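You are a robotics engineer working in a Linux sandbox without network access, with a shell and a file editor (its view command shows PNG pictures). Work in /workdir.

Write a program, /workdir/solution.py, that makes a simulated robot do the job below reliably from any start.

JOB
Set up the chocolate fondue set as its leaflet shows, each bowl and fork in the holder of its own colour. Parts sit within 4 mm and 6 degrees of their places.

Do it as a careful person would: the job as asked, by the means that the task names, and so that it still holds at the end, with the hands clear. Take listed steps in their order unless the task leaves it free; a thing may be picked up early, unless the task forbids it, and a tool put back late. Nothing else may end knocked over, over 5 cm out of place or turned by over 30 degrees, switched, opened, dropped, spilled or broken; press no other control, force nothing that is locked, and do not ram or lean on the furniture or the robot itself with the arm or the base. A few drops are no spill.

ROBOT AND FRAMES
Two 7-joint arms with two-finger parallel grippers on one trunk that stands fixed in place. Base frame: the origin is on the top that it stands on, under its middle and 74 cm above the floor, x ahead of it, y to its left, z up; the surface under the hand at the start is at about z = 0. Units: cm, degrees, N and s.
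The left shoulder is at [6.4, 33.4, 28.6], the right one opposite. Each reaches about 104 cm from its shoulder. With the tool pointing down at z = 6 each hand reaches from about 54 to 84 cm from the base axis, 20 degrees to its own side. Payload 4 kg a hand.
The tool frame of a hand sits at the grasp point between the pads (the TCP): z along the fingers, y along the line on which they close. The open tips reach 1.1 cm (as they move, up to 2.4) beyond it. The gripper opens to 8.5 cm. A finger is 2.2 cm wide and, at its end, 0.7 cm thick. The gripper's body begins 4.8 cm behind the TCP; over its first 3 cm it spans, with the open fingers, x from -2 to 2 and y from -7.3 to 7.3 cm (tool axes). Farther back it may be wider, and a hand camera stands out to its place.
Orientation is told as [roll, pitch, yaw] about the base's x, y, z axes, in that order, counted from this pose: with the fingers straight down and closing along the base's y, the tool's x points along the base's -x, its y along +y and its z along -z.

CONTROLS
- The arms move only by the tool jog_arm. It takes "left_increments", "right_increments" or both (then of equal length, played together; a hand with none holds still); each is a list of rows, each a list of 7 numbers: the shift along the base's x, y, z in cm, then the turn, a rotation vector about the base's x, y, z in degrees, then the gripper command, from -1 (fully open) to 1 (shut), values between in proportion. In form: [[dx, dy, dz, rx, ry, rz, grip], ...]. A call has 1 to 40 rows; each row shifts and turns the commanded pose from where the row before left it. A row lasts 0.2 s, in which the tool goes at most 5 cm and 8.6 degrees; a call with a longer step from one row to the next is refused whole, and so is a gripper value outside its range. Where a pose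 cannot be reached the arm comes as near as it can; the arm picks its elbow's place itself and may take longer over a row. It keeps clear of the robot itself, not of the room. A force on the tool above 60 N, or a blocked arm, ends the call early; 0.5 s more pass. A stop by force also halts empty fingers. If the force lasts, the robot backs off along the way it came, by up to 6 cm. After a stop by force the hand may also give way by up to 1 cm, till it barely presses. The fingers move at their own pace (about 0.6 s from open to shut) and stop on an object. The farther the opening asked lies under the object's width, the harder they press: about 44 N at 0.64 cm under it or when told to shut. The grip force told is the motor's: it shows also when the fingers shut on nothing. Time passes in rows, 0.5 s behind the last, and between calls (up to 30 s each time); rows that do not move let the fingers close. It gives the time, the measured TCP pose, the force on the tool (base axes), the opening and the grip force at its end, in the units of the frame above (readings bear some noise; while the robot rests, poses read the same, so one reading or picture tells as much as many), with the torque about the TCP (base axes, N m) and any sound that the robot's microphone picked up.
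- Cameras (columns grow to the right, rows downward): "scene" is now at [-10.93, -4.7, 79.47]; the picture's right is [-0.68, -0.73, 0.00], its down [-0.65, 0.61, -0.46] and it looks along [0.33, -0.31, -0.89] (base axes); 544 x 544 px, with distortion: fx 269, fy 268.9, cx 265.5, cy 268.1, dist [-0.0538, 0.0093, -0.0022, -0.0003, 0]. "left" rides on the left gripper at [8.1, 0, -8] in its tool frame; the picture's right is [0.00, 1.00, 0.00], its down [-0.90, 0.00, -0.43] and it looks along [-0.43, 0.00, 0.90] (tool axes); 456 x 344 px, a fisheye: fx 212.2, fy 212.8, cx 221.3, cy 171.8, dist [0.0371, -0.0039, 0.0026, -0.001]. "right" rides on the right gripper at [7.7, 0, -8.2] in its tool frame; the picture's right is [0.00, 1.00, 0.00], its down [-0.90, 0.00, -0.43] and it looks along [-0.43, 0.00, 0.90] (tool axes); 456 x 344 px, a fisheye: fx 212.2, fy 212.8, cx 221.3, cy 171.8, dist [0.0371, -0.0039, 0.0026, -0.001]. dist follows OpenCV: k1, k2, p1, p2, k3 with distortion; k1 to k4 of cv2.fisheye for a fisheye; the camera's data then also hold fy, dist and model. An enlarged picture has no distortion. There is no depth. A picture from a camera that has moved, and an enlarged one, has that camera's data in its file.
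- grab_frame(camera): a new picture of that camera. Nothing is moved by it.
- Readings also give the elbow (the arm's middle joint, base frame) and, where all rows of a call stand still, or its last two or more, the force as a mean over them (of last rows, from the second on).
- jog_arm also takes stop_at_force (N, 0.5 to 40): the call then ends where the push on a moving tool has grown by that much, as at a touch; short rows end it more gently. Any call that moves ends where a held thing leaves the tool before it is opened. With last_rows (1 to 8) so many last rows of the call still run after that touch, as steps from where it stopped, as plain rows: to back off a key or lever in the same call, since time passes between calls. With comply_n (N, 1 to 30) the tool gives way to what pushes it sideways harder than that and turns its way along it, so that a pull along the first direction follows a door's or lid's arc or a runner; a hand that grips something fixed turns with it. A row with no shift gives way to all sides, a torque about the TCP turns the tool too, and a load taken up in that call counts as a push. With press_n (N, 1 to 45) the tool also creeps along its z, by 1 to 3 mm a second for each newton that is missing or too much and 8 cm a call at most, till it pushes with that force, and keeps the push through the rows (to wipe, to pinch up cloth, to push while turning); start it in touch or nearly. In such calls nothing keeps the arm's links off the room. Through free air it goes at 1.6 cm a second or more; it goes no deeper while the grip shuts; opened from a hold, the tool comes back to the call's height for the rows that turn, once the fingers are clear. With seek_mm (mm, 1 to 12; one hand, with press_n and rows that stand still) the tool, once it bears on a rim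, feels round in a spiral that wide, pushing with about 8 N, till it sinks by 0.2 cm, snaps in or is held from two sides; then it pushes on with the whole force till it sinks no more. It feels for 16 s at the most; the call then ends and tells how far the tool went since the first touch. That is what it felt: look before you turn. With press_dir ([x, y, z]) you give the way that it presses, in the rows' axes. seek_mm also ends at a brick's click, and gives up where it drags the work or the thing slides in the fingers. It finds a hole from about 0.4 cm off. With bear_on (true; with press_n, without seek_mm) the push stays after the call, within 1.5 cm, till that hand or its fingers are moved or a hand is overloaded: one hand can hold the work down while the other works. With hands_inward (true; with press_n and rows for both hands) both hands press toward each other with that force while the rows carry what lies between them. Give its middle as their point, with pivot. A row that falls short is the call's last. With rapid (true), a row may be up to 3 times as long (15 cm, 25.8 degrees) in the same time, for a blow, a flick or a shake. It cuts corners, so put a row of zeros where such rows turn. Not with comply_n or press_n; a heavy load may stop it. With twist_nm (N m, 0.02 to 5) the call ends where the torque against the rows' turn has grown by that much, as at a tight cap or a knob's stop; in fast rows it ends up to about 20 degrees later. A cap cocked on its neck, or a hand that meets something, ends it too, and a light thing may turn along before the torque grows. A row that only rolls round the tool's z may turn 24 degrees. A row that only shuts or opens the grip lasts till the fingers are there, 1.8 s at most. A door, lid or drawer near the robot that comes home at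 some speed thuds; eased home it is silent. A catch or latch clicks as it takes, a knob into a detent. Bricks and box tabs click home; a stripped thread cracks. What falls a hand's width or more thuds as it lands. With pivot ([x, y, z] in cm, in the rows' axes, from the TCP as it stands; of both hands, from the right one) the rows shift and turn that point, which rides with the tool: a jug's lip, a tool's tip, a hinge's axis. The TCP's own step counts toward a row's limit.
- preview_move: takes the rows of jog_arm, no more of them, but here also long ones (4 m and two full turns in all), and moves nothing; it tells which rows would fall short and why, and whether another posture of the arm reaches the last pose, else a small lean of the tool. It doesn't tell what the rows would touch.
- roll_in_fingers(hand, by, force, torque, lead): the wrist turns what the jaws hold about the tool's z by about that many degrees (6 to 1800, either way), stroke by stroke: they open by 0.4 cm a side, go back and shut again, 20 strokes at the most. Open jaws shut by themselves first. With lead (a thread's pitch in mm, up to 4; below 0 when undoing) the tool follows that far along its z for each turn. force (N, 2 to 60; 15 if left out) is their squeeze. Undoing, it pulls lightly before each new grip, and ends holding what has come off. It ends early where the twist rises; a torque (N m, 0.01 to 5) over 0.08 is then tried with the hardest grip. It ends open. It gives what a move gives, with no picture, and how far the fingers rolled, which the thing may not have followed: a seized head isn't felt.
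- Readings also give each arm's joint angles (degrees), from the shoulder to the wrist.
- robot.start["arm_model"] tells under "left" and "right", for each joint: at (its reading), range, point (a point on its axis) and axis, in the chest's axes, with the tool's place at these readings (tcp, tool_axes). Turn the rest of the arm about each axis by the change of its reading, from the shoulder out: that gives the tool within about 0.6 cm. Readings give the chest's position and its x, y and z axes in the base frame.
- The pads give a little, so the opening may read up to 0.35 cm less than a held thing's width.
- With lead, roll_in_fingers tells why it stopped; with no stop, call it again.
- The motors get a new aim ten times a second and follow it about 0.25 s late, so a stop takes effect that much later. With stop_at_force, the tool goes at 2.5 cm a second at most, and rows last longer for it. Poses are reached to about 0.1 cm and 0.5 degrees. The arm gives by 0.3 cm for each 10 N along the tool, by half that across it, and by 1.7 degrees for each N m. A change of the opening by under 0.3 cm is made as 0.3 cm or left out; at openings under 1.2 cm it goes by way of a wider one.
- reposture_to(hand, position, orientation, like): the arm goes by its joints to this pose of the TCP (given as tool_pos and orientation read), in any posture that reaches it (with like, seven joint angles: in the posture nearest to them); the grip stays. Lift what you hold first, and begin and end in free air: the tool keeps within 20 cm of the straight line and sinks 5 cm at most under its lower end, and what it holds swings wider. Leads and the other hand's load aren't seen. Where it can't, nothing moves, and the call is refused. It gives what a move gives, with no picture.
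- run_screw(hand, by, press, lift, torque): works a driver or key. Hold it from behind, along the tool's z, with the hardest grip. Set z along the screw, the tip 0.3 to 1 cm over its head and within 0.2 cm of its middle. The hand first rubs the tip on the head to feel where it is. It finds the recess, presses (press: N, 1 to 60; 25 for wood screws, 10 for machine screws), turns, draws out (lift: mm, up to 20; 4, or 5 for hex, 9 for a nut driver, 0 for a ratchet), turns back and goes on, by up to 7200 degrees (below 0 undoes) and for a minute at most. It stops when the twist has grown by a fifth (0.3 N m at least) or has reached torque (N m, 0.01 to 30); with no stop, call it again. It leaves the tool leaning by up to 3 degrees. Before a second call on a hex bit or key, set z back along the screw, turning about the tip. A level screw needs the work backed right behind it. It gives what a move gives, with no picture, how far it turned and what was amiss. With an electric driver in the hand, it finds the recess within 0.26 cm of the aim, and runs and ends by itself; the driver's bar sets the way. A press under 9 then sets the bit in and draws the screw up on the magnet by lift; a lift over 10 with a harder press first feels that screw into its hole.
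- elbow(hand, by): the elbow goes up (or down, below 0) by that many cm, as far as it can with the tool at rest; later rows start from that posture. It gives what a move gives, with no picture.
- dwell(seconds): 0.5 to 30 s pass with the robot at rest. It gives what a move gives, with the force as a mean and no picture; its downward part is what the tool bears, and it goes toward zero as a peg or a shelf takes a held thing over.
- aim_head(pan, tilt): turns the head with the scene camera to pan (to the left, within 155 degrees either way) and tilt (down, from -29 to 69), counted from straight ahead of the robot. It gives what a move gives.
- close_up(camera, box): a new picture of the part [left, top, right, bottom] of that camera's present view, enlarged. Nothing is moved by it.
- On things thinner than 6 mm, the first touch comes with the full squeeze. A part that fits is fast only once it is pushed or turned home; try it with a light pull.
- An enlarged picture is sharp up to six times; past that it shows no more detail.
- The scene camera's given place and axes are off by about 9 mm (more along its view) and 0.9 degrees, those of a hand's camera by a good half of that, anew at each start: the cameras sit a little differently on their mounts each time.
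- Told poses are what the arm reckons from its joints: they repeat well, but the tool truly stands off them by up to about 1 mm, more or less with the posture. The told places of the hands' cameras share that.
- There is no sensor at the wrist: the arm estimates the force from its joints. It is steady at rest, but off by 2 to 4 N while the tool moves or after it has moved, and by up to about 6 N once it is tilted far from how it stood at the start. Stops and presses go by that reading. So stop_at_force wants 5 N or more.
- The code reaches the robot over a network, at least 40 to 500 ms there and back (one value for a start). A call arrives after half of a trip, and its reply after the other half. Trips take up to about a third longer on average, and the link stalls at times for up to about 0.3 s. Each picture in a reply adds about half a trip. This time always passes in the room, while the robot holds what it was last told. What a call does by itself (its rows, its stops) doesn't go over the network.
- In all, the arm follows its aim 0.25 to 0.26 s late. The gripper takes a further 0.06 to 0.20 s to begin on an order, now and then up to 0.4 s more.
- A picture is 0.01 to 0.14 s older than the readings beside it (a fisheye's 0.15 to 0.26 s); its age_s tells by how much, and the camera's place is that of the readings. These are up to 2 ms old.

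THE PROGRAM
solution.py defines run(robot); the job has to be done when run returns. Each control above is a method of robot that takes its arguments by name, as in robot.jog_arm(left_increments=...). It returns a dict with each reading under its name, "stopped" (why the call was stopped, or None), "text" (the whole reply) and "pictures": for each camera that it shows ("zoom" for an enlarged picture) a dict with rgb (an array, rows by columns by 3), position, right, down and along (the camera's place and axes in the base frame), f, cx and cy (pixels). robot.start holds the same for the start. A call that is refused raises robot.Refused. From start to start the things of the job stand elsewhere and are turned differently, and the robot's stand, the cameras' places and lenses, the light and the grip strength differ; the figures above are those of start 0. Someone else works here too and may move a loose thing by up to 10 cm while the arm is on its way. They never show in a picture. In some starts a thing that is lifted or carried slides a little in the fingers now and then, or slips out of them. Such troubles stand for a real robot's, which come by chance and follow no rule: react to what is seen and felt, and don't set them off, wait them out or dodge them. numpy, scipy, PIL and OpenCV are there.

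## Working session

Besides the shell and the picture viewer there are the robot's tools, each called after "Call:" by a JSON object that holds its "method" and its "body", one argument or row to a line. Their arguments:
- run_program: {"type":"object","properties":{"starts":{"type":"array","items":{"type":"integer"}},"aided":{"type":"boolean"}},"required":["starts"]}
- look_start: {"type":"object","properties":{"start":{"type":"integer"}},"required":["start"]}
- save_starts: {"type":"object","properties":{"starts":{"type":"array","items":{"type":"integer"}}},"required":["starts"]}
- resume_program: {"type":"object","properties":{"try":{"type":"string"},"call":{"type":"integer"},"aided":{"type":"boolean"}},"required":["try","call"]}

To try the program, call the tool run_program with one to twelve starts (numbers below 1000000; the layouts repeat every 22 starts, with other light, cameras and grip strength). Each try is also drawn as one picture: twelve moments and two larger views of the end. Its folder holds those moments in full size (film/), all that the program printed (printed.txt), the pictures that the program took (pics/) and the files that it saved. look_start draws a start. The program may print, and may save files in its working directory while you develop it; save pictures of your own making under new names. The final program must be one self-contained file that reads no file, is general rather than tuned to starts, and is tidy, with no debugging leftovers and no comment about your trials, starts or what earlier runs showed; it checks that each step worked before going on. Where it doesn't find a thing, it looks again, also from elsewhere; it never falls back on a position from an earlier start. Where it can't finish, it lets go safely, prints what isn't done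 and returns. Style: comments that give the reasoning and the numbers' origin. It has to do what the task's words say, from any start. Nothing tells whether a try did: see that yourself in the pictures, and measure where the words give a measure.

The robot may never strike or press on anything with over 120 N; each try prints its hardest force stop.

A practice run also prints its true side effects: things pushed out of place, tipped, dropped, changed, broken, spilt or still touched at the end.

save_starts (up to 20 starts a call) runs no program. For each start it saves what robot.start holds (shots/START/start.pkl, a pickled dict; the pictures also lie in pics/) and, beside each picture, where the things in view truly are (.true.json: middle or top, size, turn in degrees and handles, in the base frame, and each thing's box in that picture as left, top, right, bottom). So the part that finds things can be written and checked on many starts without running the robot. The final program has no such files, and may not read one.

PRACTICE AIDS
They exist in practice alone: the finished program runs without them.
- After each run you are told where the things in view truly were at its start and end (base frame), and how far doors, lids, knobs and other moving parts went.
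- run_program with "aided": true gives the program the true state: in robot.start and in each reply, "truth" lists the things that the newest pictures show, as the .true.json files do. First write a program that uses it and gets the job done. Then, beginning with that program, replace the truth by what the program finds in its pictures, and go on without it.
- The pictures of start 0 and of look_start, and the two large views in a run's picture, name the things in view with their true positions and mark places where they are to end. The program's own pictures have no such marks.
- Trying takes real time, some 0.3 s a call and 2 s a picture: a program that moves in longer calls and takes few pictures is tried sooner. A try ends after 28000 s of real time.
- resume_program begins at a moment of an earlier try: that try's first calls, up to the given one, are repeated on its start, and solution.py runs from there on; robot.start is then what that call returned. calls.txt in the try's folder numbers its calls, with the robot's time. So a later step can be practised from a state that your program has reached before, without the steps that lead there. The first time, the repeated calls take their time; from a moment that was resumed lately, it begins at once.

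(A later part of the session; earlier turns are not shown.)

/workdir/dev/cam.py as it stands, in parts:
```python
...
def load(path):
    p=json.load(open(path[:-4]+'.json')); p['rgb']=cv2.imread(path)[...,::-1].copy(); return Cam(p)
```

```bash
cd /workdir; ls; ls dev runs; cat solution.py; cat dev/kin.py dev/cam.py dev/ex.py
```

```text
dev
pics
runs
shots
solution.py
start0
dev:
__pycache__
ba.py
ba2.py
ba3.py
ba4.py
ba_board.py
cam.py
ex.py
kin.py
mont.py
rect.py

runs:
002_start1
003_start1
004_start1
005_start1
006_start1
007_start1
008_start1
009_start0
009_start11
009_start14
009_start15
009_start16
009_start17
009_start2
009_start4
009_start5
009_start7
import sys; sys.path.insert(0,'/workdir/dev')
from ex import *
def run(robot):
    e=Ex(robot); e.out['start']=robot.start
    p,R=e.pose('left'); c=np.array([6,33,0.]); a=np.degrees(np.arctan2(p[1]-33,p[0]-6))
    rows=[];q=p
    for i in range(1,13):
        n=c+Rot.from_euler('z',-a*i/12,degrees=True).apply(p-c); rows.append(list(map(float,np.r_[n-q,0,0,-a/12,-1]))); q=n
    e.call('jog_arm',left_increments=rows)
    e.move('right',[40,-45,38],RR(70))
    for f,r,z,t in ((-65,36,40,0),(-32,36,40,0),(0,36,40,0),(32,36,40,0),(65,36,40,0),(10,30,24,20)):
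        e.move('right',[6+r*np.cos(np.radians(f)),-33+r*np.sin(np.radians(f)),z],RR(180+f,t))
        e.out['pose%d'%f]=e.last
        e.out['f%d'%f]=e.call('grab_frame',camera='right')
        e.out['z%d'%f]=e.call('close_up',camera='right',box=[88,0,368,250])
    e.move('right',[30,-15,36],RR(215,0))
    f=e.keep('s',e.call('grab_frame',camera='scene'))
    B=[t for t in robot.start['truth'] if t['name']=='fondue board'][0]['centre']
    zoom(e,'scene',f,[-10,B[1],12],24,'leaf')
import numpy as np
from scipy.spatial.transform import Rotation as Rot
R0=np.diag([-1.,1,-1])
def rpy2R(o): return Rot.from_euler('xyz',o,degrees=True).as_matrix()@R0
def R2rpy(R): return Rot.from_matrix(R@R0).as_euler('xyz',degrees=True)
def rodr(a,t):
    K=np.array([[0,-a[2],a[1]],[a[2],0,-a[0]],[-a[1],a[0],0]])
    return np.eye(3)+np.sin(t)*K+(1-np.cos(t))*K@K
class Arm:
    def __init__(s,start,hand):
        m=start['arm_model'][hand]
        C=np.array(start['chest axes']).T; c=np.array(start['chest position'])
        s.at=np.array(m['at']); s.lim=np.array(m['range'])
        s.pt=np.array(m['point'])@C.T+c
        s.ax=np.array(m['axis'])@C.T; s.ax/=np.linalg.norm(s.ax,axis=1)[:,None]
        s.tcp=C@np.array(m['tcp'])+c
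        s.R=C@np.array(m['tool_axes']).T
    def fk(s,q):
        R=np.eye(3);t=np.zeros(3);P=[];A=[]
        for i in range(7):
            P.append(R@s.pt[i]+t);A.append(R@s.ax[i])
            Ri=rodr(s.ax[i],np.radians(q[i]-s.at[i]))
            t=R@(s.pt[i]-Ri@s.pt[i])+t;R=R@Ri
        return R@s.tcp+t,R@s.R,np.array(P),np.array(A)
    def ik(s,p,R,q,it=100,margin=2):
        q=np.array(q,float)
        for k in range(it):
            pp,RR,P,A=s.fk(q)
            e=np.r_[p-pp,20*Rot.from_matrix(R@RR.T).as_rotvec()]
            if np.linalg.norm(e)<0.01:break
            J=np.r_[np.cross(A,pp-P).T,20*A.T]
            dq=np.degrees(J.T@np.linalg.solve(J@J.T+1.0*np.eye(6),e))
            dq*=min(1,10/np.abs(dq).max())
            q=np.clip(q+dq,s.lim[:,0]+margin,s.lim[:,1]-margin)
        return q,np.linalg.norm(e)
import numpy as np, json, cv2
class Cam:
    def __init__(s,p):
        s.p=np.array(p['position'],float); R=np.array([p['right'],p['down'],p['along']],float).T
        u,_,v=np.linalg.svd(R); s.R=u@v
        s.f=np.array([p['f'],p.get('fy',p['f'])]); s.c=np.array([p['cx'],p['cy']]); s.model=p.get('model'); s.k=np.array(p.get('dist',[0]*5),float)
        s.rgb=p.get('rgb')
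    def proj(s,X):
        Y=(np.asarray(X,float)-s.p)@s.R
        if s.model=='fisheye':
            r=np.hypot(Y[...,0],Y[...,1])+1e-12; th=np.arctan2(r,Y[...,2]); t2=th*th; k=s.k
            d=th*(1+t2*(k[0]+t2*(k[1]+t2*(k[2]+t2*k[3]))))
            return Y[...,:2]*(d/r)[...,None]*s.f+s.c
        x=Y[...,0]/Y[...,2]; y=Y[...,1]/Y[...,2]
        if s.model=='radial':
            k=s.k; r2=x*x+y*y; g=1+r2*(k[0]+r2*(k[1]+r2*k[4]))
            x,y=x*g+2*k[2]*x*y+k[3]*(r2+2*x*x), y*g+k[2]*(r2+2*y*y)+2*k[3]*x*y
        return np.stack([x,y],-1)*s.f+s.c
    def ray(s,uv):
        n=(np.asarray(uv,float)-s.c)/s.f
        if s.model=='fisheye':
            d=np.linalg.norm(n,axis=-1)+1e-12; th=d.copy(); k=s.k
            for _ in range(10):
                t2=th*th; th=d/(1+t2*(k[0]+t2*(k[1]+t2*(k[2]+t2*k[3]))))
            v=np.concatenate([n*(np.sin(th)/d)[...,None],np.cos(th)[...,None]],-1)
        else:
            if s.model=='radial':
                n=cv2.undistortPoints(n.reshape(-1,1,2),np.eye(3),s.k).reshape(n.shape)
            v=np.concatenate([n,np.ones(n.shape[:-1]+(1,))],-1); v/=np.linalg.norm(v,axis=-1,keepdims=True)
        return v@s.R.T
    def hit(s,uv,z):
        r=s.ray(uv); return s.p+r*((z-s.p[2])/r[...,2])[...,None]
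def load(path):
    p=json.load(open(path[:-4]+'.json')); p['rgb']=cv2.imread(path)[...,::-1].copy(); return Cam(p)
import numpy as np, time, pickle
from kin import *
class Ex:
    def __init__(s,robot):
        s.r=robot; s.last=robot.start; s.arm={h:Arm(robot.start,h) for h in ('left','right')} if 'arm_model' in robot.start else None
        s.grip={'left':-1,'right':-1}; s.out={}
    def pose(s,h):
        return np.array(s.last[h+'_tool_pos']),rpy2R(s.last[h+'_orientation'])
    def call(s,name,**k):
        t=time.time()
        r=getattr(s.r,name)(**k)
        if 'right_tool_pos' in r: s.last=r
        print('>>',name,'real %.1f'%(time.time()-t),list(r.get('pictures',{})),r['stopped'])
        return r
    def move(s,h,p,R,step=4,rot=8,**k):
        p0,R0_=s.pose(h)
        d=np.array(p,float)-p0; w=Rot.from_matrix(R@R0_.T).as_rotvec(degrees=True)
        n=int(max(1,np.ceil(np.linalg.norm(d)/step),np.ceil(np.linalg.norm(w)/rot)))
        rows=[list(map(float,np.r_[d/n,w/n,s.grip[h]]))]*n
        while rows:
            r=s.call('jog_arm',**{h+'_increments':rows[:40]},**k); rows=rows[40:]
            if r['stopped']:break
        print('   at',r[h+'_tool_pos'],r[h+'_orientation'],r[h+'_joint angles'],r[h+'_wrist_force'],'err',np.round(np.array(r[h+'_tool_pos'])-p,2))
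        return r
    def keep(s,n,r):
        s.out[n]=r; pickle.dump(s.out,open('out.pkl','wb')); return r
def RR(yaw,tilt=0,roll=0):
    "tool yaw, then pitch about own closing axis (positive: fingers lean to where the camera looks)"
    return (Rot.from_euler('z',yaw,degrees=True)*Rot.from_euler('y',-tilt,degrees=True)*Rot.from_euler('x',roll,degrees=True)).as_matrix()@R0
from cam import *
def look_R(eye_dir,up=(0,0,1)):
    "tool R so that the camera looks along eye_dir, with the camera above the gripper"
    a=np.array(eye_dir,float);a/=np.linalg.norm(a); dn=np.array(up,float); dn=dn-a*(dn@a); dn/=-np.linalg.norm(dn)
    C=np.array([np.cross(dn,a),dn,a]).T
    T=np.array([[0,1,0],[-0.9028,0,-0.43],[-0.43,0,0.9028]]).T
    return C@T.T
def zoom(e,h,frame,X,half,name):
    c=Cam(frame['pictures'][h]); p,R=e.pose(h) if h!='scene' else (None,None)
    uv=c.proj(np.array(X,float)); k=half/np.linalg.norm(c.p-X)*c.f[0]
    H,W=c.rgb.shape[:2]
    box=[int(max(0,uv[0]-k)),int(max(0,uv[1]-k)),int(min(W,uv[0]+k)),int(min(H,uv[1]+k))]
    try:
        r=e.keep(name,e.call('close_up',camera=h,box=box)); print('   ',name,box,r['text']); return r
    except e.r.Refused as x: print('refused',name,box,x)
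def view_pose(X,dist,yaw,tilt):
    "TCP pose from which the camera has X on its axis at that distance"
    R=RR(yaw,tilt); a=R@np.array([-0.43,0,0.903]); return np.array(X,float)-a*dist-R@np.array([7.7,0,-8.2]),R
```

```bash
cd /workdir; cat dev/ba.py dev/ba_board.py dev/mont.py; cat /tmp/lay.py
```

```text
import sys;sys.path.insert(0,'/workdir/dev')
from cam import *; from kin import *
import pickle,copy
from scipy.optimize import least_squares
from scipy.ndimage import map_coordinates
np.set_printoptions(precision=3,suppress=True,linewidth=150)
def corrected(c,d):
    c2=copy.copy(c); c2.p=c.p+c.R@d[:3]; c2.R=c.R@Rot.from_rotvec(np.radians(d[3:6])).as_matrix()
    if len(d)>6: c2.f=c.f*(1+d[6]/100)
    return c2
def circ(c,r,n=48,a0=0,a1=360):
    t=np.radians(a0+(np.arange(n)+.5)*(a1-a0)/n); N=np.c_[np.cos(t),np.sin(t),0*t]
    return np.array(c)+r*N, np.c_[-np.sin(t),np.cos(t),0*t], N
def prep(c):
    c.im=cv2.GaussianBlur(np.sqrt(c.rgb.astype(np.float32)/255),(0,0),0.7)
def match(c,P,T,reach):
    uv=c.proj(P); t=c.proj(P+T*0.01)-uv; t/=np.linalg.norm(t,axis=1)[:,None]; n=np.c_[-t[:,1],t[:,0]]
    d=np.arange(-reach-1,reach+1.01,0.5)
    prof=0
    for k in (-1,0,1):
        S=(uv[:,None]+n[:,None]*d[None,:,None]+k*t[:,None]).astype(np.float32)
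        prof=prof+cv2.remap(c.im,S[...,0],S[...,1],cv2.INTER_CUBIC,borderMode=cv2.BORDER_REPLICATE)/3
    g=np.linalg.norm(prof[:,2:]-prof[:,:-2],axis=2); d=d[1:-1]
    pk=(g[:,1:-1]>=g[:,2:])&(g[:,1:-1]>g[:,:-2])&(g[:,1:-1]>0.025)
    sc=np.where(pk,np.sqrt(g[:,1:-1])*np.exp(-0.5*(d[1:-1]/(0.6*reach))**2),0); i=sc.argmax(1)+1; r=np.arange(len(P))
    a,b,cc=g[r,i-1],g[r,i],g[r,i+1]; off=d[i]+0.5*0.5*(a-cc)/(a-2*b+cc-1e-9)
    H,W=c.rgb.shape[:2]
    ok=(sc.max(1)>0)&(uv[:,0]>4)&(uv[:,0]<W-5)&(uv[:,1]>4)&(uv[:,1]<H-5)
    return uv+n*off[:,None],n,ok
def solve(views,model,par,free,reaches,verbose=True):
    "model(par,cam)->P,T,vis ; par dict incl 'cam'"
    keys=[(k,np.size(par[k])) for k in free]
    def unpack(x):
        p=dict(par);i=0
        for k,n in keys: p[k]=x[i:i+n] if n>1 else x[i]; i+=n
        return p
    x=np.concatenate([np.atleast_1d(np.array(par[k],float)) for k in free])
    for reach in reaches:
        p=unpack(x);obs=[]
        for j,c in enumerate(views):
            cc=corrected(c,p['cam']+p.get('v%d'%j,0)); P,T,vis=model(p,cc); m,n,ok=match(cc,P,T,reach); obs.append((m,n,ok&vis))
        def res(x):
            p=unpack(x);o=[]
            for j,(c,(m,n,ok)) in enumerate(zip(views,obs)):
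                cc=corrected(c,p['cam']+p.get('v%d'%j,0)); P,T,vis=model(p,cc); o.append(((cc.proj(P[ok])-m[ok])*n[ok]).sum(1))
            for k in free:
                if k[0]=='v' and k[1:].isdigit(): o.append(p[k]/np.array([.05]*3+[.1]*3))
            return np.concatenate(o)
        s=least_squares(res,x,loss='cauchy',f_scale=max(0.4,reach/6),max_nfev=12); x=s.x
        if verbose: print(reach,len(s.fun),np.median(np.abs(s.fun)))
    return unpack(x)
def draw(views,model,p,out,cols=4,size=480):
    ims=[]
    for j,c in enumerate(views):
        cc=corrected(c,p['cam']+p.get('v%d'%j,0)); P,T,vis=model(p,cc); k=size/c.rgb.shape[1]
        im=cv2.resize((255*(c.rgb[...,::-1]/255)**0.7).astype(np.uint8),(size,size),interpolation=cv2.INTER_CUBIC)
        for u in cc.proj(P[vis]):
            if np.abs(u).max()<2000: cv2.circle(im,tuple(np.round(((u+.5)*k-.5)*16).astype(int)),14,(255,0,255),-1,cv2.LINE_AA,4)
        ims.append(im)
    while len(ims)%cols: ims.append(ims[0]*0)
    cv2.imwrite(out,np.vstack([np.hstack(ims[i:i+cols]) for i in range(0,len(ims),cols)]))
class M:
    def __init__(s,cam): s.c=cam; s.P=[];s.T=[];s.V=[]
    def top(s,c,r,n=48):
        P,T,N=circ(c,r,n); s.P.append(P);s.T.append(T);s.V.append(np.ones(n,bool))
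    def near(s,c,r,n=48,sg=1,th=0.25):
        P,T,N=circ(c,r,n); d=s.c.p-P; d/=np.linalg.norm(d,axis=1)[:,None]; s.P.append(P);s.T.append(T);s.V.append(sg*(d*N).sum(1)>th)
    def line(s,a,b,n=20,vis=True):
        a=np.array(a,float);b=np.array(b,float);t=(np.arange(n)+.5)/n; s.P.append(a+t[:,None]*(b-a)); s.T.append(np.tile((b-a)/np.linalg.norm(b-a),(n,1))); s.V.append(np.full(n,vis))
    def sides(s,a,b,r,n=12):
        a=np.array(a,float);b=np.array(b,float);ax=(b-a)/np.linalg.norm(b-a); d=s.c.p-a; d-=ax*(d@ax); L=np.linalg.norm(d); d/=L; w=np.cross(ax,d); k=min(r/L,0.999)
        for sg in (1,-1):
            o=r*(k*d+sg*np.sqrt(1-k*k)*w); s.line(a+o,b+o,n,L>3*r)
    def out(s): return np.vstack(s.P),np.vstack(s.T),np.concatenate(s.V)
def views_of(run,names):
    o=pickle.load(open(run+'/out.pkl','rb')); vs=[]
    for n in names:
        c=Cam(o[n]['pictures']['zoom']); prep(c); vs.append(c)
    return vs
from ba import *
def board(p,c,full=True):
    x,y,a=p['pose']; a=np.radians(a); U=np.array([np.cos(a),np.sin(a),0]);V=np.array([-U[1],U[0],0]); O=np.array([x,y,0]); Z=np.array([0,0,1.])
    m=M(c)
    for su in (1,-1):
        for sv in (1,-1):
            C=O+su*p['hu']*U+sv*p['hv']*V
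            m.top(C+Z*p['hz'],p['hr']); m.near(C+Z*p['bz'],p['hr'])
            if full: m.near(C+Z*p['bz'],p['hi'],sg=-1); m.near(C+Z*p['hz'],p['hc'],sg=-1)
            C=O+su*p['tu']*U+sv*p['tv']*V
            m.top(C+Z*p['tz'],p['tr'],20); m.sides(C+Z*2,C+Z*7.2,p['tr'],8)
    C=O+p['cu']*U
    m.top(C+Z*p['wz'],p['wr']); 
    if full: m.near(C+Z*p['bz'],p['wi'],sg=-1)
    for t in (60,180,300):
        t=np.radians(t); S=C+p['sR']*(np.cos(t)*U+np.sin(t)*V)
        m.near(S+Z*p['sz'],p['sr'],24,sg=-1,th=0.05); m.near(S+Z*p['bz'],p['sr'],24,th=0.05); m.sides(S+Z*1.8,S+Z*3,p['sr'],4)
    return m.out()
if __name__=='__main__':
    vs=views_of('runs/007_start1',['B0','B1','B2','B3','B4'])
    p=dict(cam=np.zeros(6),pose=[25.7,-42.1,-1],hu=7.65,hv=9.7,hz=2.2,hr=3.2,hi=2.8,hc=2.95,bz=1.6,tu=2,tv=11.5,tz=7.6,tr=0.8,cu=0,wz=2.1,wr=2.9,wi=2.5,sR=5.3,sz=3.2,sr=1.0)
    b=lambda p,c:board(p,c,False)
    p=solve(vs,b,p,['cam','pose'],[20,16,12,8,6,4]); print(p['cam'],p['pose'])
    geo=[k for k in p if k not in('cam','pose')]
    p=solve(vs,b,p,['cam','pose']+[g for g in geo if g not in('hi','hc','wi')],[4,3,2]); print({k:np.round(v,3) for k,v in p.items()})
    vs+=views_of('runs/007_start1',[a+b for a in 'CGR' for b in '124'])
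    p=solve(vs,board,p,['cam','pose']+geo,[5,3,3,2]); print({k:np.round(v,3) for k,v in p.items()})
    pickle.dump(p,open('/tmp/p_board.pkl','wb'))
    draw(vs[:12],board,p,'/tmp/a.png')
import sys,cv2,numpy as np
# mont.py out cols size files...
out,cols,size=sys.argv[1],int(sys.argv[2]),int(sys.argv[3])
ims=[]
for f in sys.argv[4:]:
    im=cv2.imread(f); k=size/max(im.shape[:2]); im=cv2.resize(im,None,fx=k,fy=k,interpolation=cv2.INTER_CUBIC if k>1 else cv2.INTER_AREA)
    cv2.putText(im,f.split('/')[-1][:-4],(3,14),0,0.5,(255,0,255),1)
    ims.append(im)
H=max(i.shape[0] for i in ims)
ims=[cv2.copyMakeBorder(i,0,H-i.shape[0],0,size-i.shape[1],0) for i in ims]
while len(ims)%cols: ims.append(np.zeros_like(ims[0]))
cv2.imwrite(out,np.vstack([np.hstack(ims[i:i+cols]) for i in range(0,len(ims),cols)]))
import json,pickle,sys
import numpy as np
for s in range(20):
    things={}
    for c in ('scene','right','left'):
        d=json.load(open(f'shots/{s}/pics/000_{c}.true.json'))
        for t in d['things']:
            things[(t['name'],tuple(t['centre']))]=t
    st=pickle.load(open(f'shots/{s}/start.pkl','rb'))
    print('== start',s,st['left_tool_pos'],st['right_tool_pos'],st['head pan, tilt'],st['pictures']['scene']['position'], st['chest position'])
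    print('   ', '; '.join(f"{t['name'].replace('fondue ','').replace('dip ','')} {t['centre'][0]},{t['centre'][1]} y{t['yaw']:.0f}" for t in things.values()))
```

```bash
cd /workdir; ls runs/009_start0/pics | head -50; python3 dev/mont.py /tmp/a.png 4 456 runs/009_start0/pics/*zoom.png
```

```text
000_left.json
000_left.png
000_right.json
000_right.png
000_scene.json
000_scene.png
005_right.json
005_right.png
006_zoom.json
006_zoom.png
009_right.json
009_right.png
010_zoom.json
010_zoom.png
012_right.json
012_right.png
013_zoom.json
013_zoom.png
015_right.json
015_right.png
016_zoom.json
016_zoom.png
019_right.json
019_right.png
020_zoom.json
020_zoom.png
022_right.json
022_right.png
023_zoom.json
023_zoom.png
026_scene.json
026_scene.png
027_zoom.json
027_zoom.png
```

View /tmp/a.png

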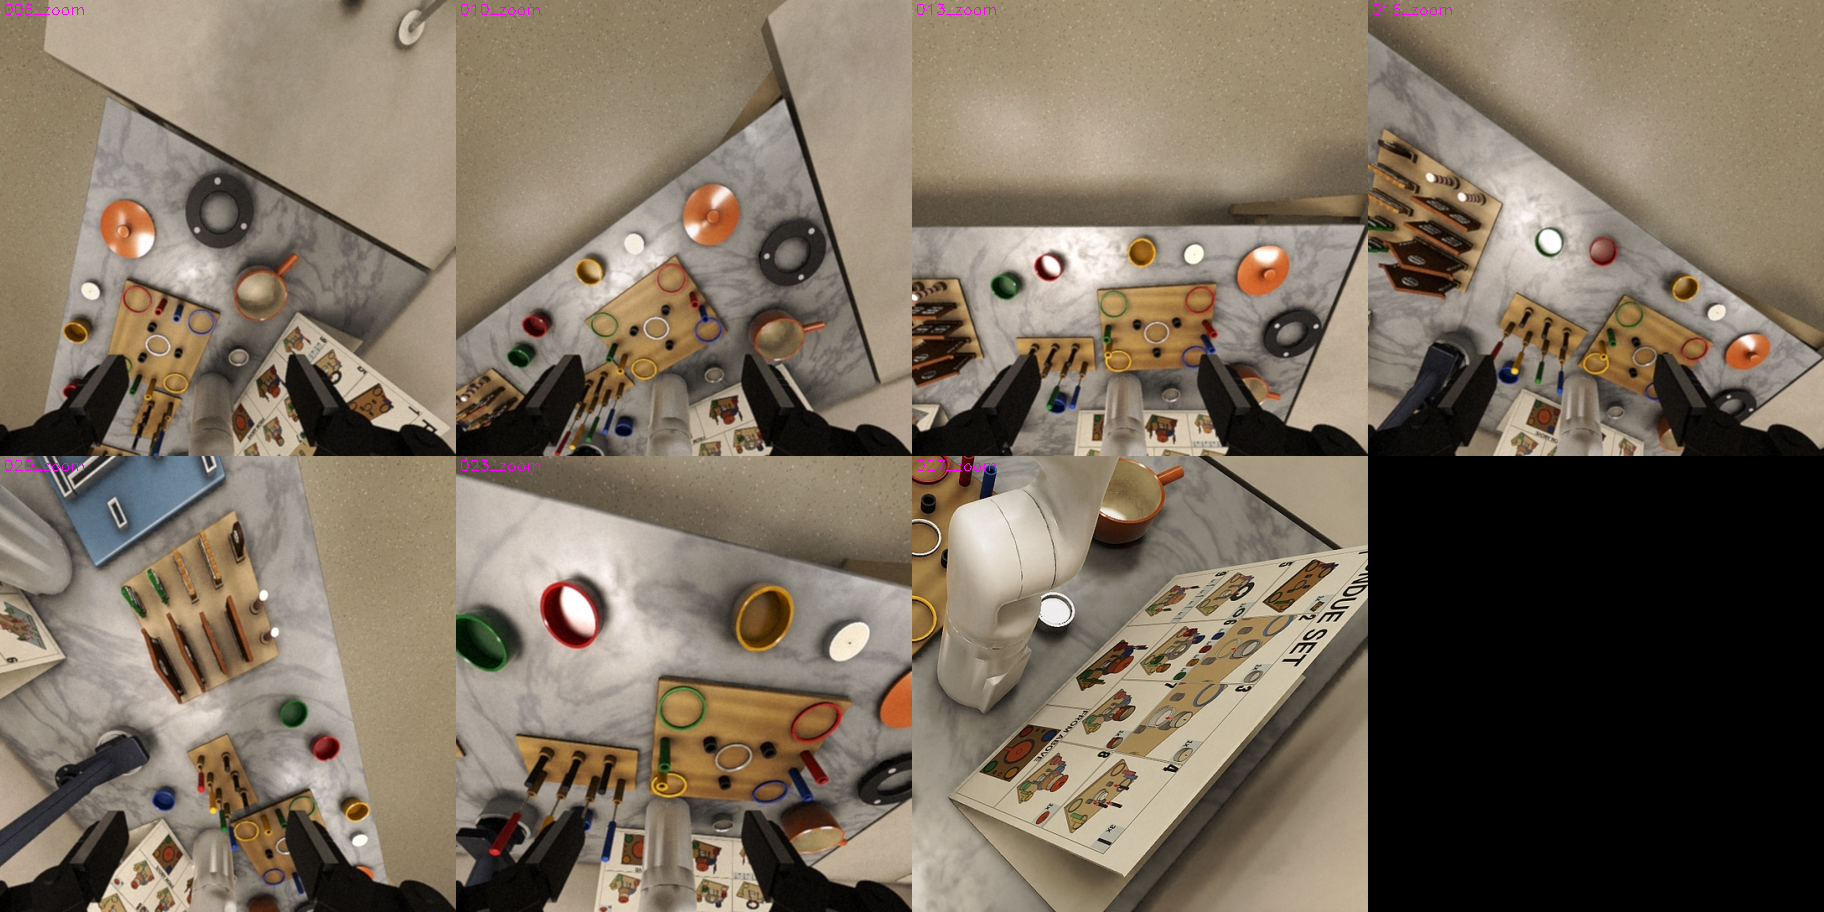

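View /workdir/start0/pics/000_scene.png

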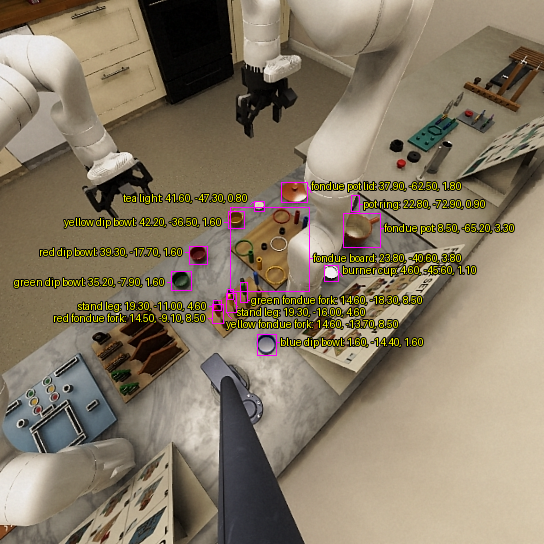

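```bash
cd /workdir; cat > /tmp/leaf.py <<'E'
import sys;sys.path.insert(0,'/workdir/dev')
from cam import *
import pickle
ims=[]
for s in (0,2,4,5,7,11,14,15,16,17):
    o=pickle.load(open(f'runs/009_start{s}/out.pkl','rb'))
    if 'leaf' not in o: print(s,'no leaf'); continue
    im=o['leaf']['pictures']['zoom']['rgb'][...,::-1].copy(); cv2.putText(im,str(s),(5,25),0,1,(255,0,255),2); ims.append(im)
while len(ims)%4: ims.append(ims[0]*0)
cv2.imwrite('/tmp/a.png',np.vstack([np.hstack(ims[i:i+4]) for i in range(0,len(ims),4)]))
E
python3 /tmp/leaf.py
```

```text
(no output)
```

View /tmp/a.png

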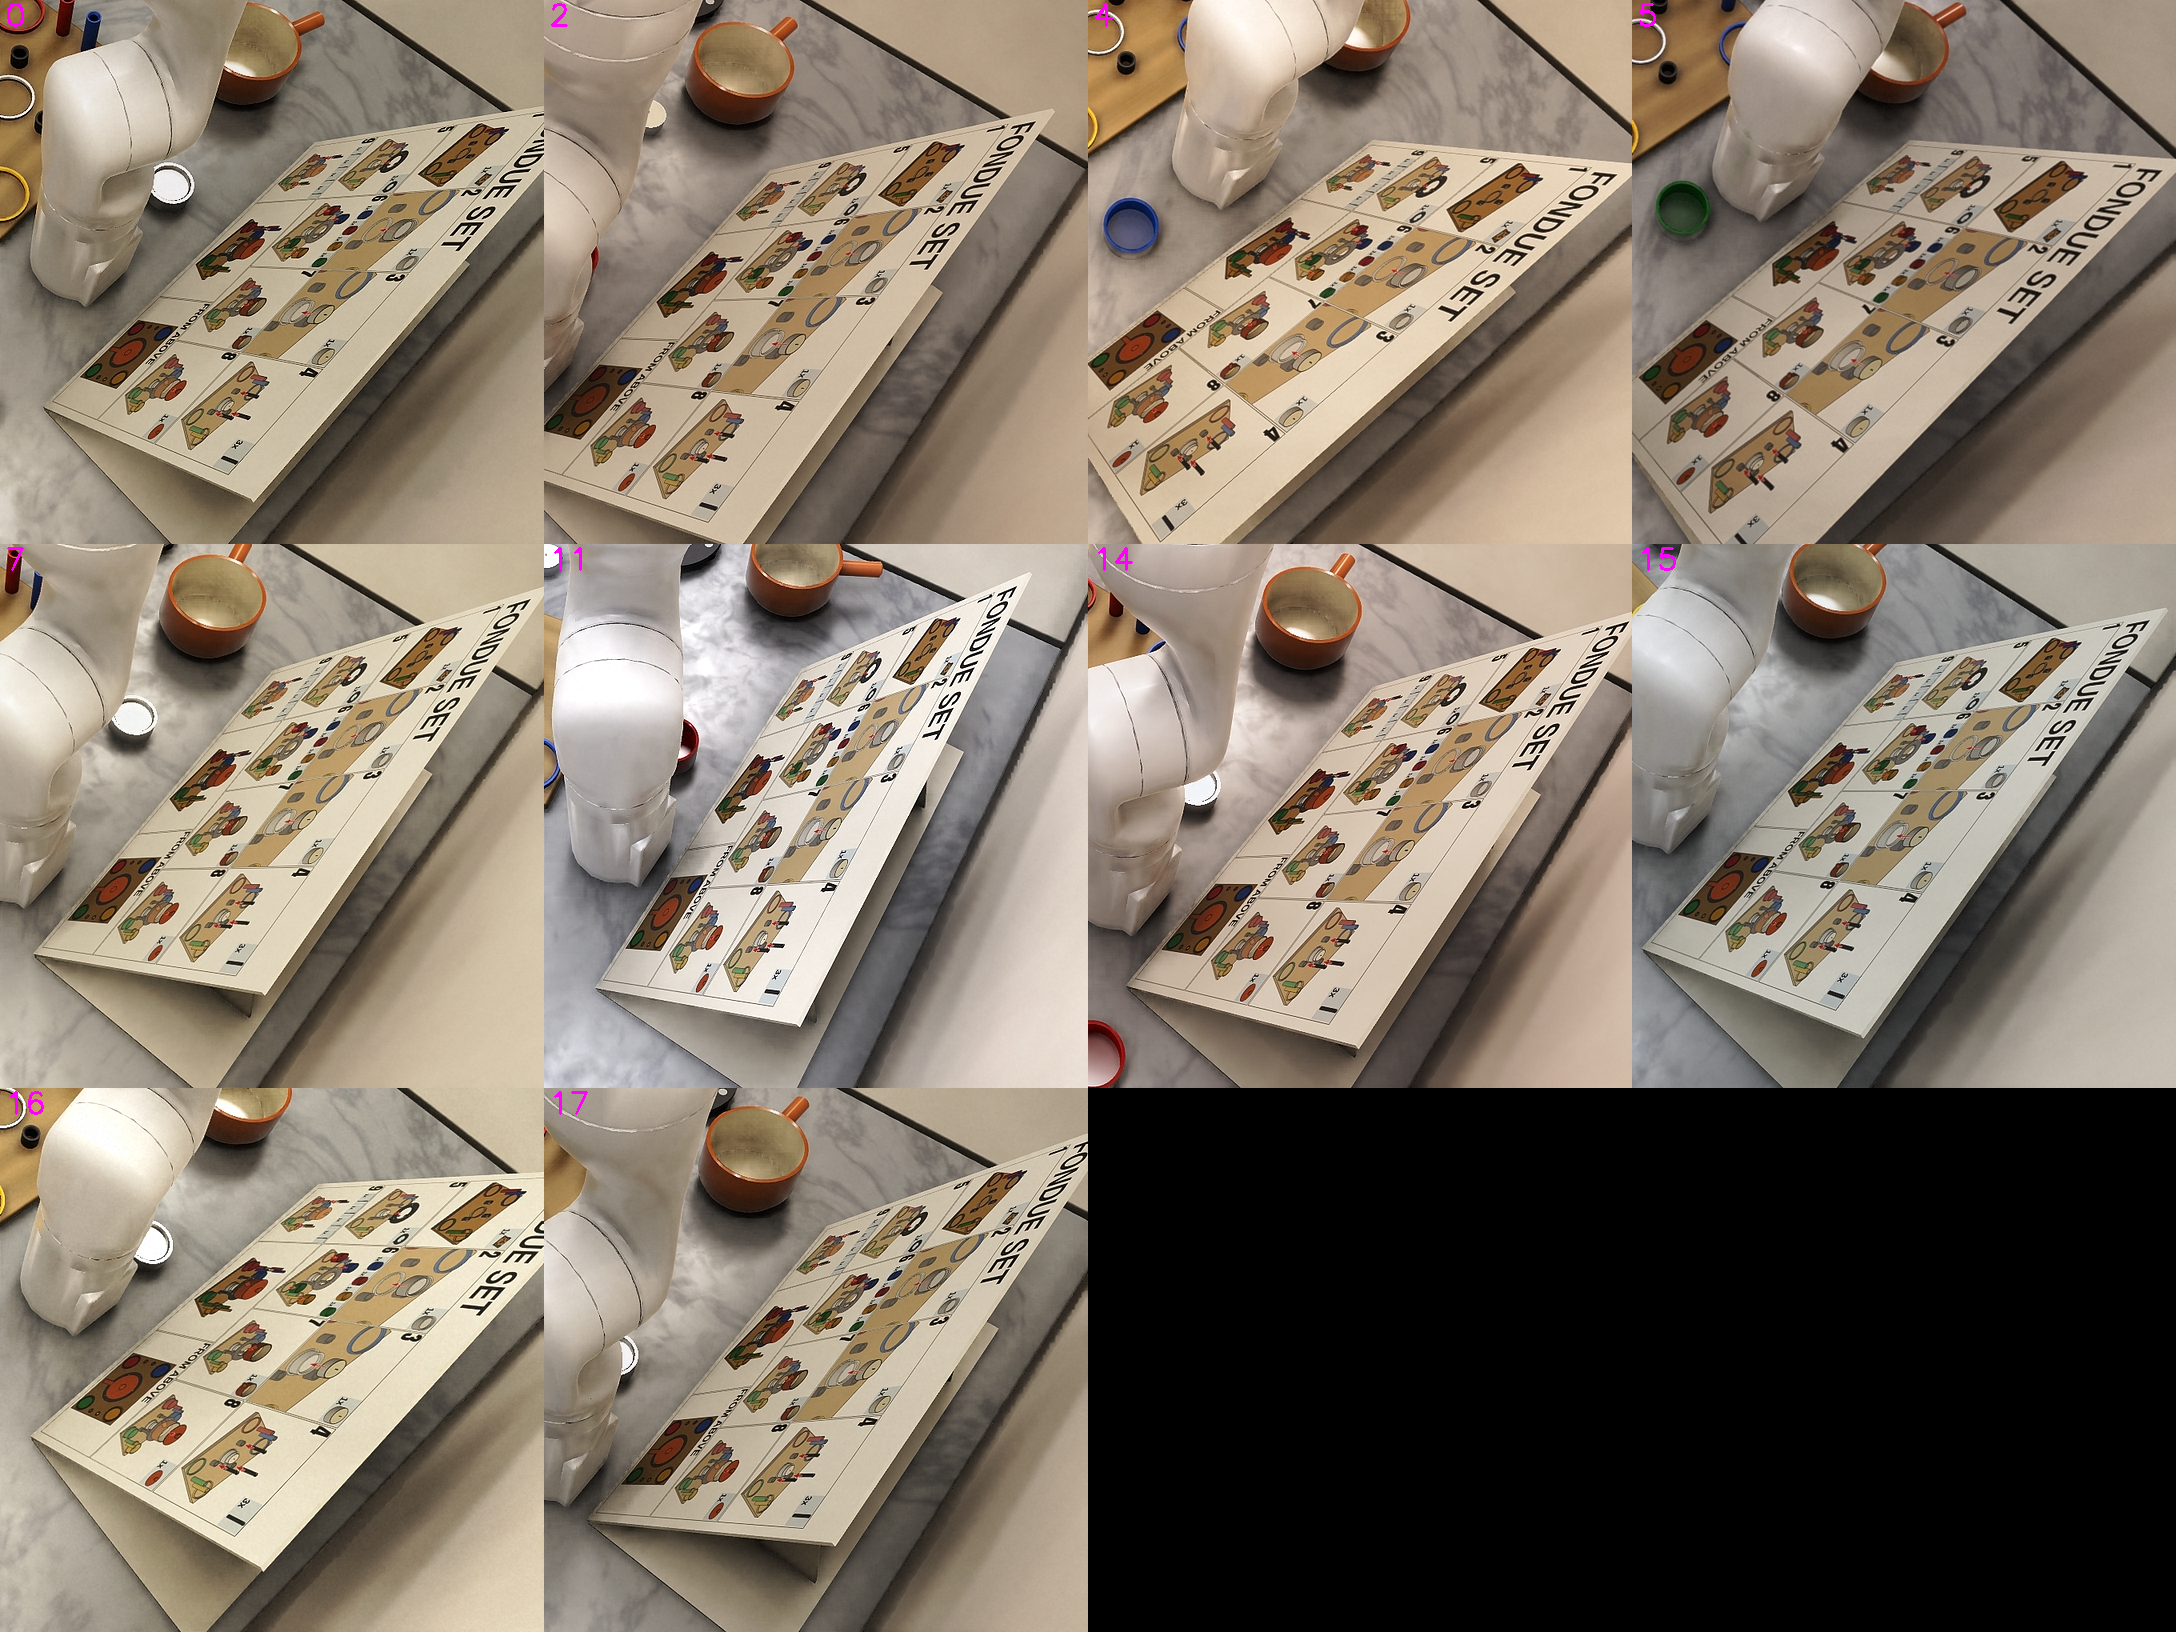

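```bash
cd /workdir; cat > /tmp/sv.py <<'E'
import sys;sys.path.insert(0,'/workdir/dev')
from cam import *
import pickle
ims=[]
for s in (2,5,11,15,16):
    o=pickle.load(open(f'runs/009_start{s}/out.pkl','rb'))
    for k in (-65,0,32,65):
        im=o['z%d'%k]['pictures']['zoom']['rgb'][...,::-1].copy(); cv2.putText(im,str(s),(5,25),0,1,(255,0,255),2); ims.append(cv2.resize(im,(400,400),interpolation=cv2.INTER_AREA))
cv2.imwrite('/tmp/a.png',np.vstack([np.hstack(ims[i:i+4]) for i in range(0,len(ims),4)]))
p=o['z0']['pictures']['zoom']; print({k:v for k,v in p.items() if k!='rgb'})
p=o['f0']['pictures']['right']; print({k:v for k,v in p.items() if k!='rgb'})
print(o['z0'].keys()); print(o['pose0'].keys()); print(o['z0']['text']); print(o['pose0']['text']); print(o['z0']['truth'][:3])
E
python3 /tmp/sv.py
```

```text
{'position': array([ 49.69, -32.96,  48.14]), 'right': array([ 3.0e-04, -1.0e+00,  2.8e-03]), 'down': array([-0.9021,  0.001 ,  0.4316]), 'along': array([-0.4316, -0.0027, -0.9021]), 'f': 227.4, 'cx': 212.2, 'cy': 318.7, 'age_s': 0.241}
{'position': array([ 49.69, -32.92,  48.14]), 'right': array([ 0.0012, -1.    ,  0.0036]), 'down': array([-9.020e-01,  6.000e-04,  4.317e-01]), 'along': array([-0.4317, -0.0038, -0.902 ]), 'f': 212.2, 'cx': 221.3, 'cy': 171.8, 'fy': 212.8, 'dist': array([ 0.0371, -0.0039,  0.0026, -0.001 ]), 'model': 'fisheye', 'age_s': 0.238}
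dict_keys(['stopped', 'text', '1.07 times; it has an f, cx and cy of its own', 'truth', 'pictures'])
dict_keys(['stopped', 'text', 't', 'left_tool_pos', 'left_orientation', 'left_wrist_force', 'left_moment', 'left_grip_width', 'left_finger_force', 'left_joint angles', 'left_elbow', 'right_tool_pos', 'right_orientation', 'right_wrist_force', 'right_moment', 'right_grip_width', 'right_finger_force', 'right_joint angles', 'right_elbow', "right joints allow a turn about the tool's z of", 'chest position', 'chest axes', 'head pan, tilt', 'truth', 'pictures'])
1.07 times; it has an f, cx and cy of its own
t: 11.9
left_tool_pos: [61.55, 32.99, 38.51]
left_orientation: [0.1, 0.2, 44.5]
left_wrist_force: [-0.6, -0.3, -1.1]
left_moment: [-0.16, -0.4, 0.0]
left_grip_width: 8.52
left_finger_force: 0.0
left_joint angles: [2.1, 36.4, 5.9, 40.7, -3.7, 103.2, 137.4]
left_elbow: [30.99, 32.6, 62.4]
right_tool_pos: [41.99, -32.95, 40.04]
right_orientation: [0.2, -0.1, -179.9]
right_wrist_force: [-1.1, -0.3, -0.2]
right_moment: [0.18, -0.33, 0.0]
right_grip_width: 8.52
right_finger_force: 0.0
right_joint angles: [-4.0, 6.4, -4.7, 82.6, 0.8, 91.1, -0.6]
right_elbow: [10.59, -33.9, 70.39]
right joints allow a turn about the tool's z of: [170.0, -180.0]
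chest position: [-0.02, -0.01, 28.6]
chest axes: [[1.0, 0.0, 0.0], [0.0, 1.0, 0.0], [0.0, 0.0, 1.0]]
head pan, tilt: [-35.5, 53.2]
[{'name': 'fondue board', 'centre': [25.3, -40.1, 3.8], 'size': [26.0, 22.0, 7.6], 'yaw': 89.0, 'tilt': 0, 'foot_top_z': [0.0, 7.6]}, {'name': 'burner cup', 'centre': [3.9, -42.1, 1.1], 'size': [4.8, 4.8, 2.1], 'yaw': -79.0, 'tilt': 0, 'foot_top_z': [0.0, 2.1]}, {'name': 'tea light', 'centre': [41.6, -47.8, 0.8], 'size': [3.8, 3.8, 1.6], 'yaw': 160.0, 'tilt': 0, 'foot_top_z': [0.0, 1.6]}]
```

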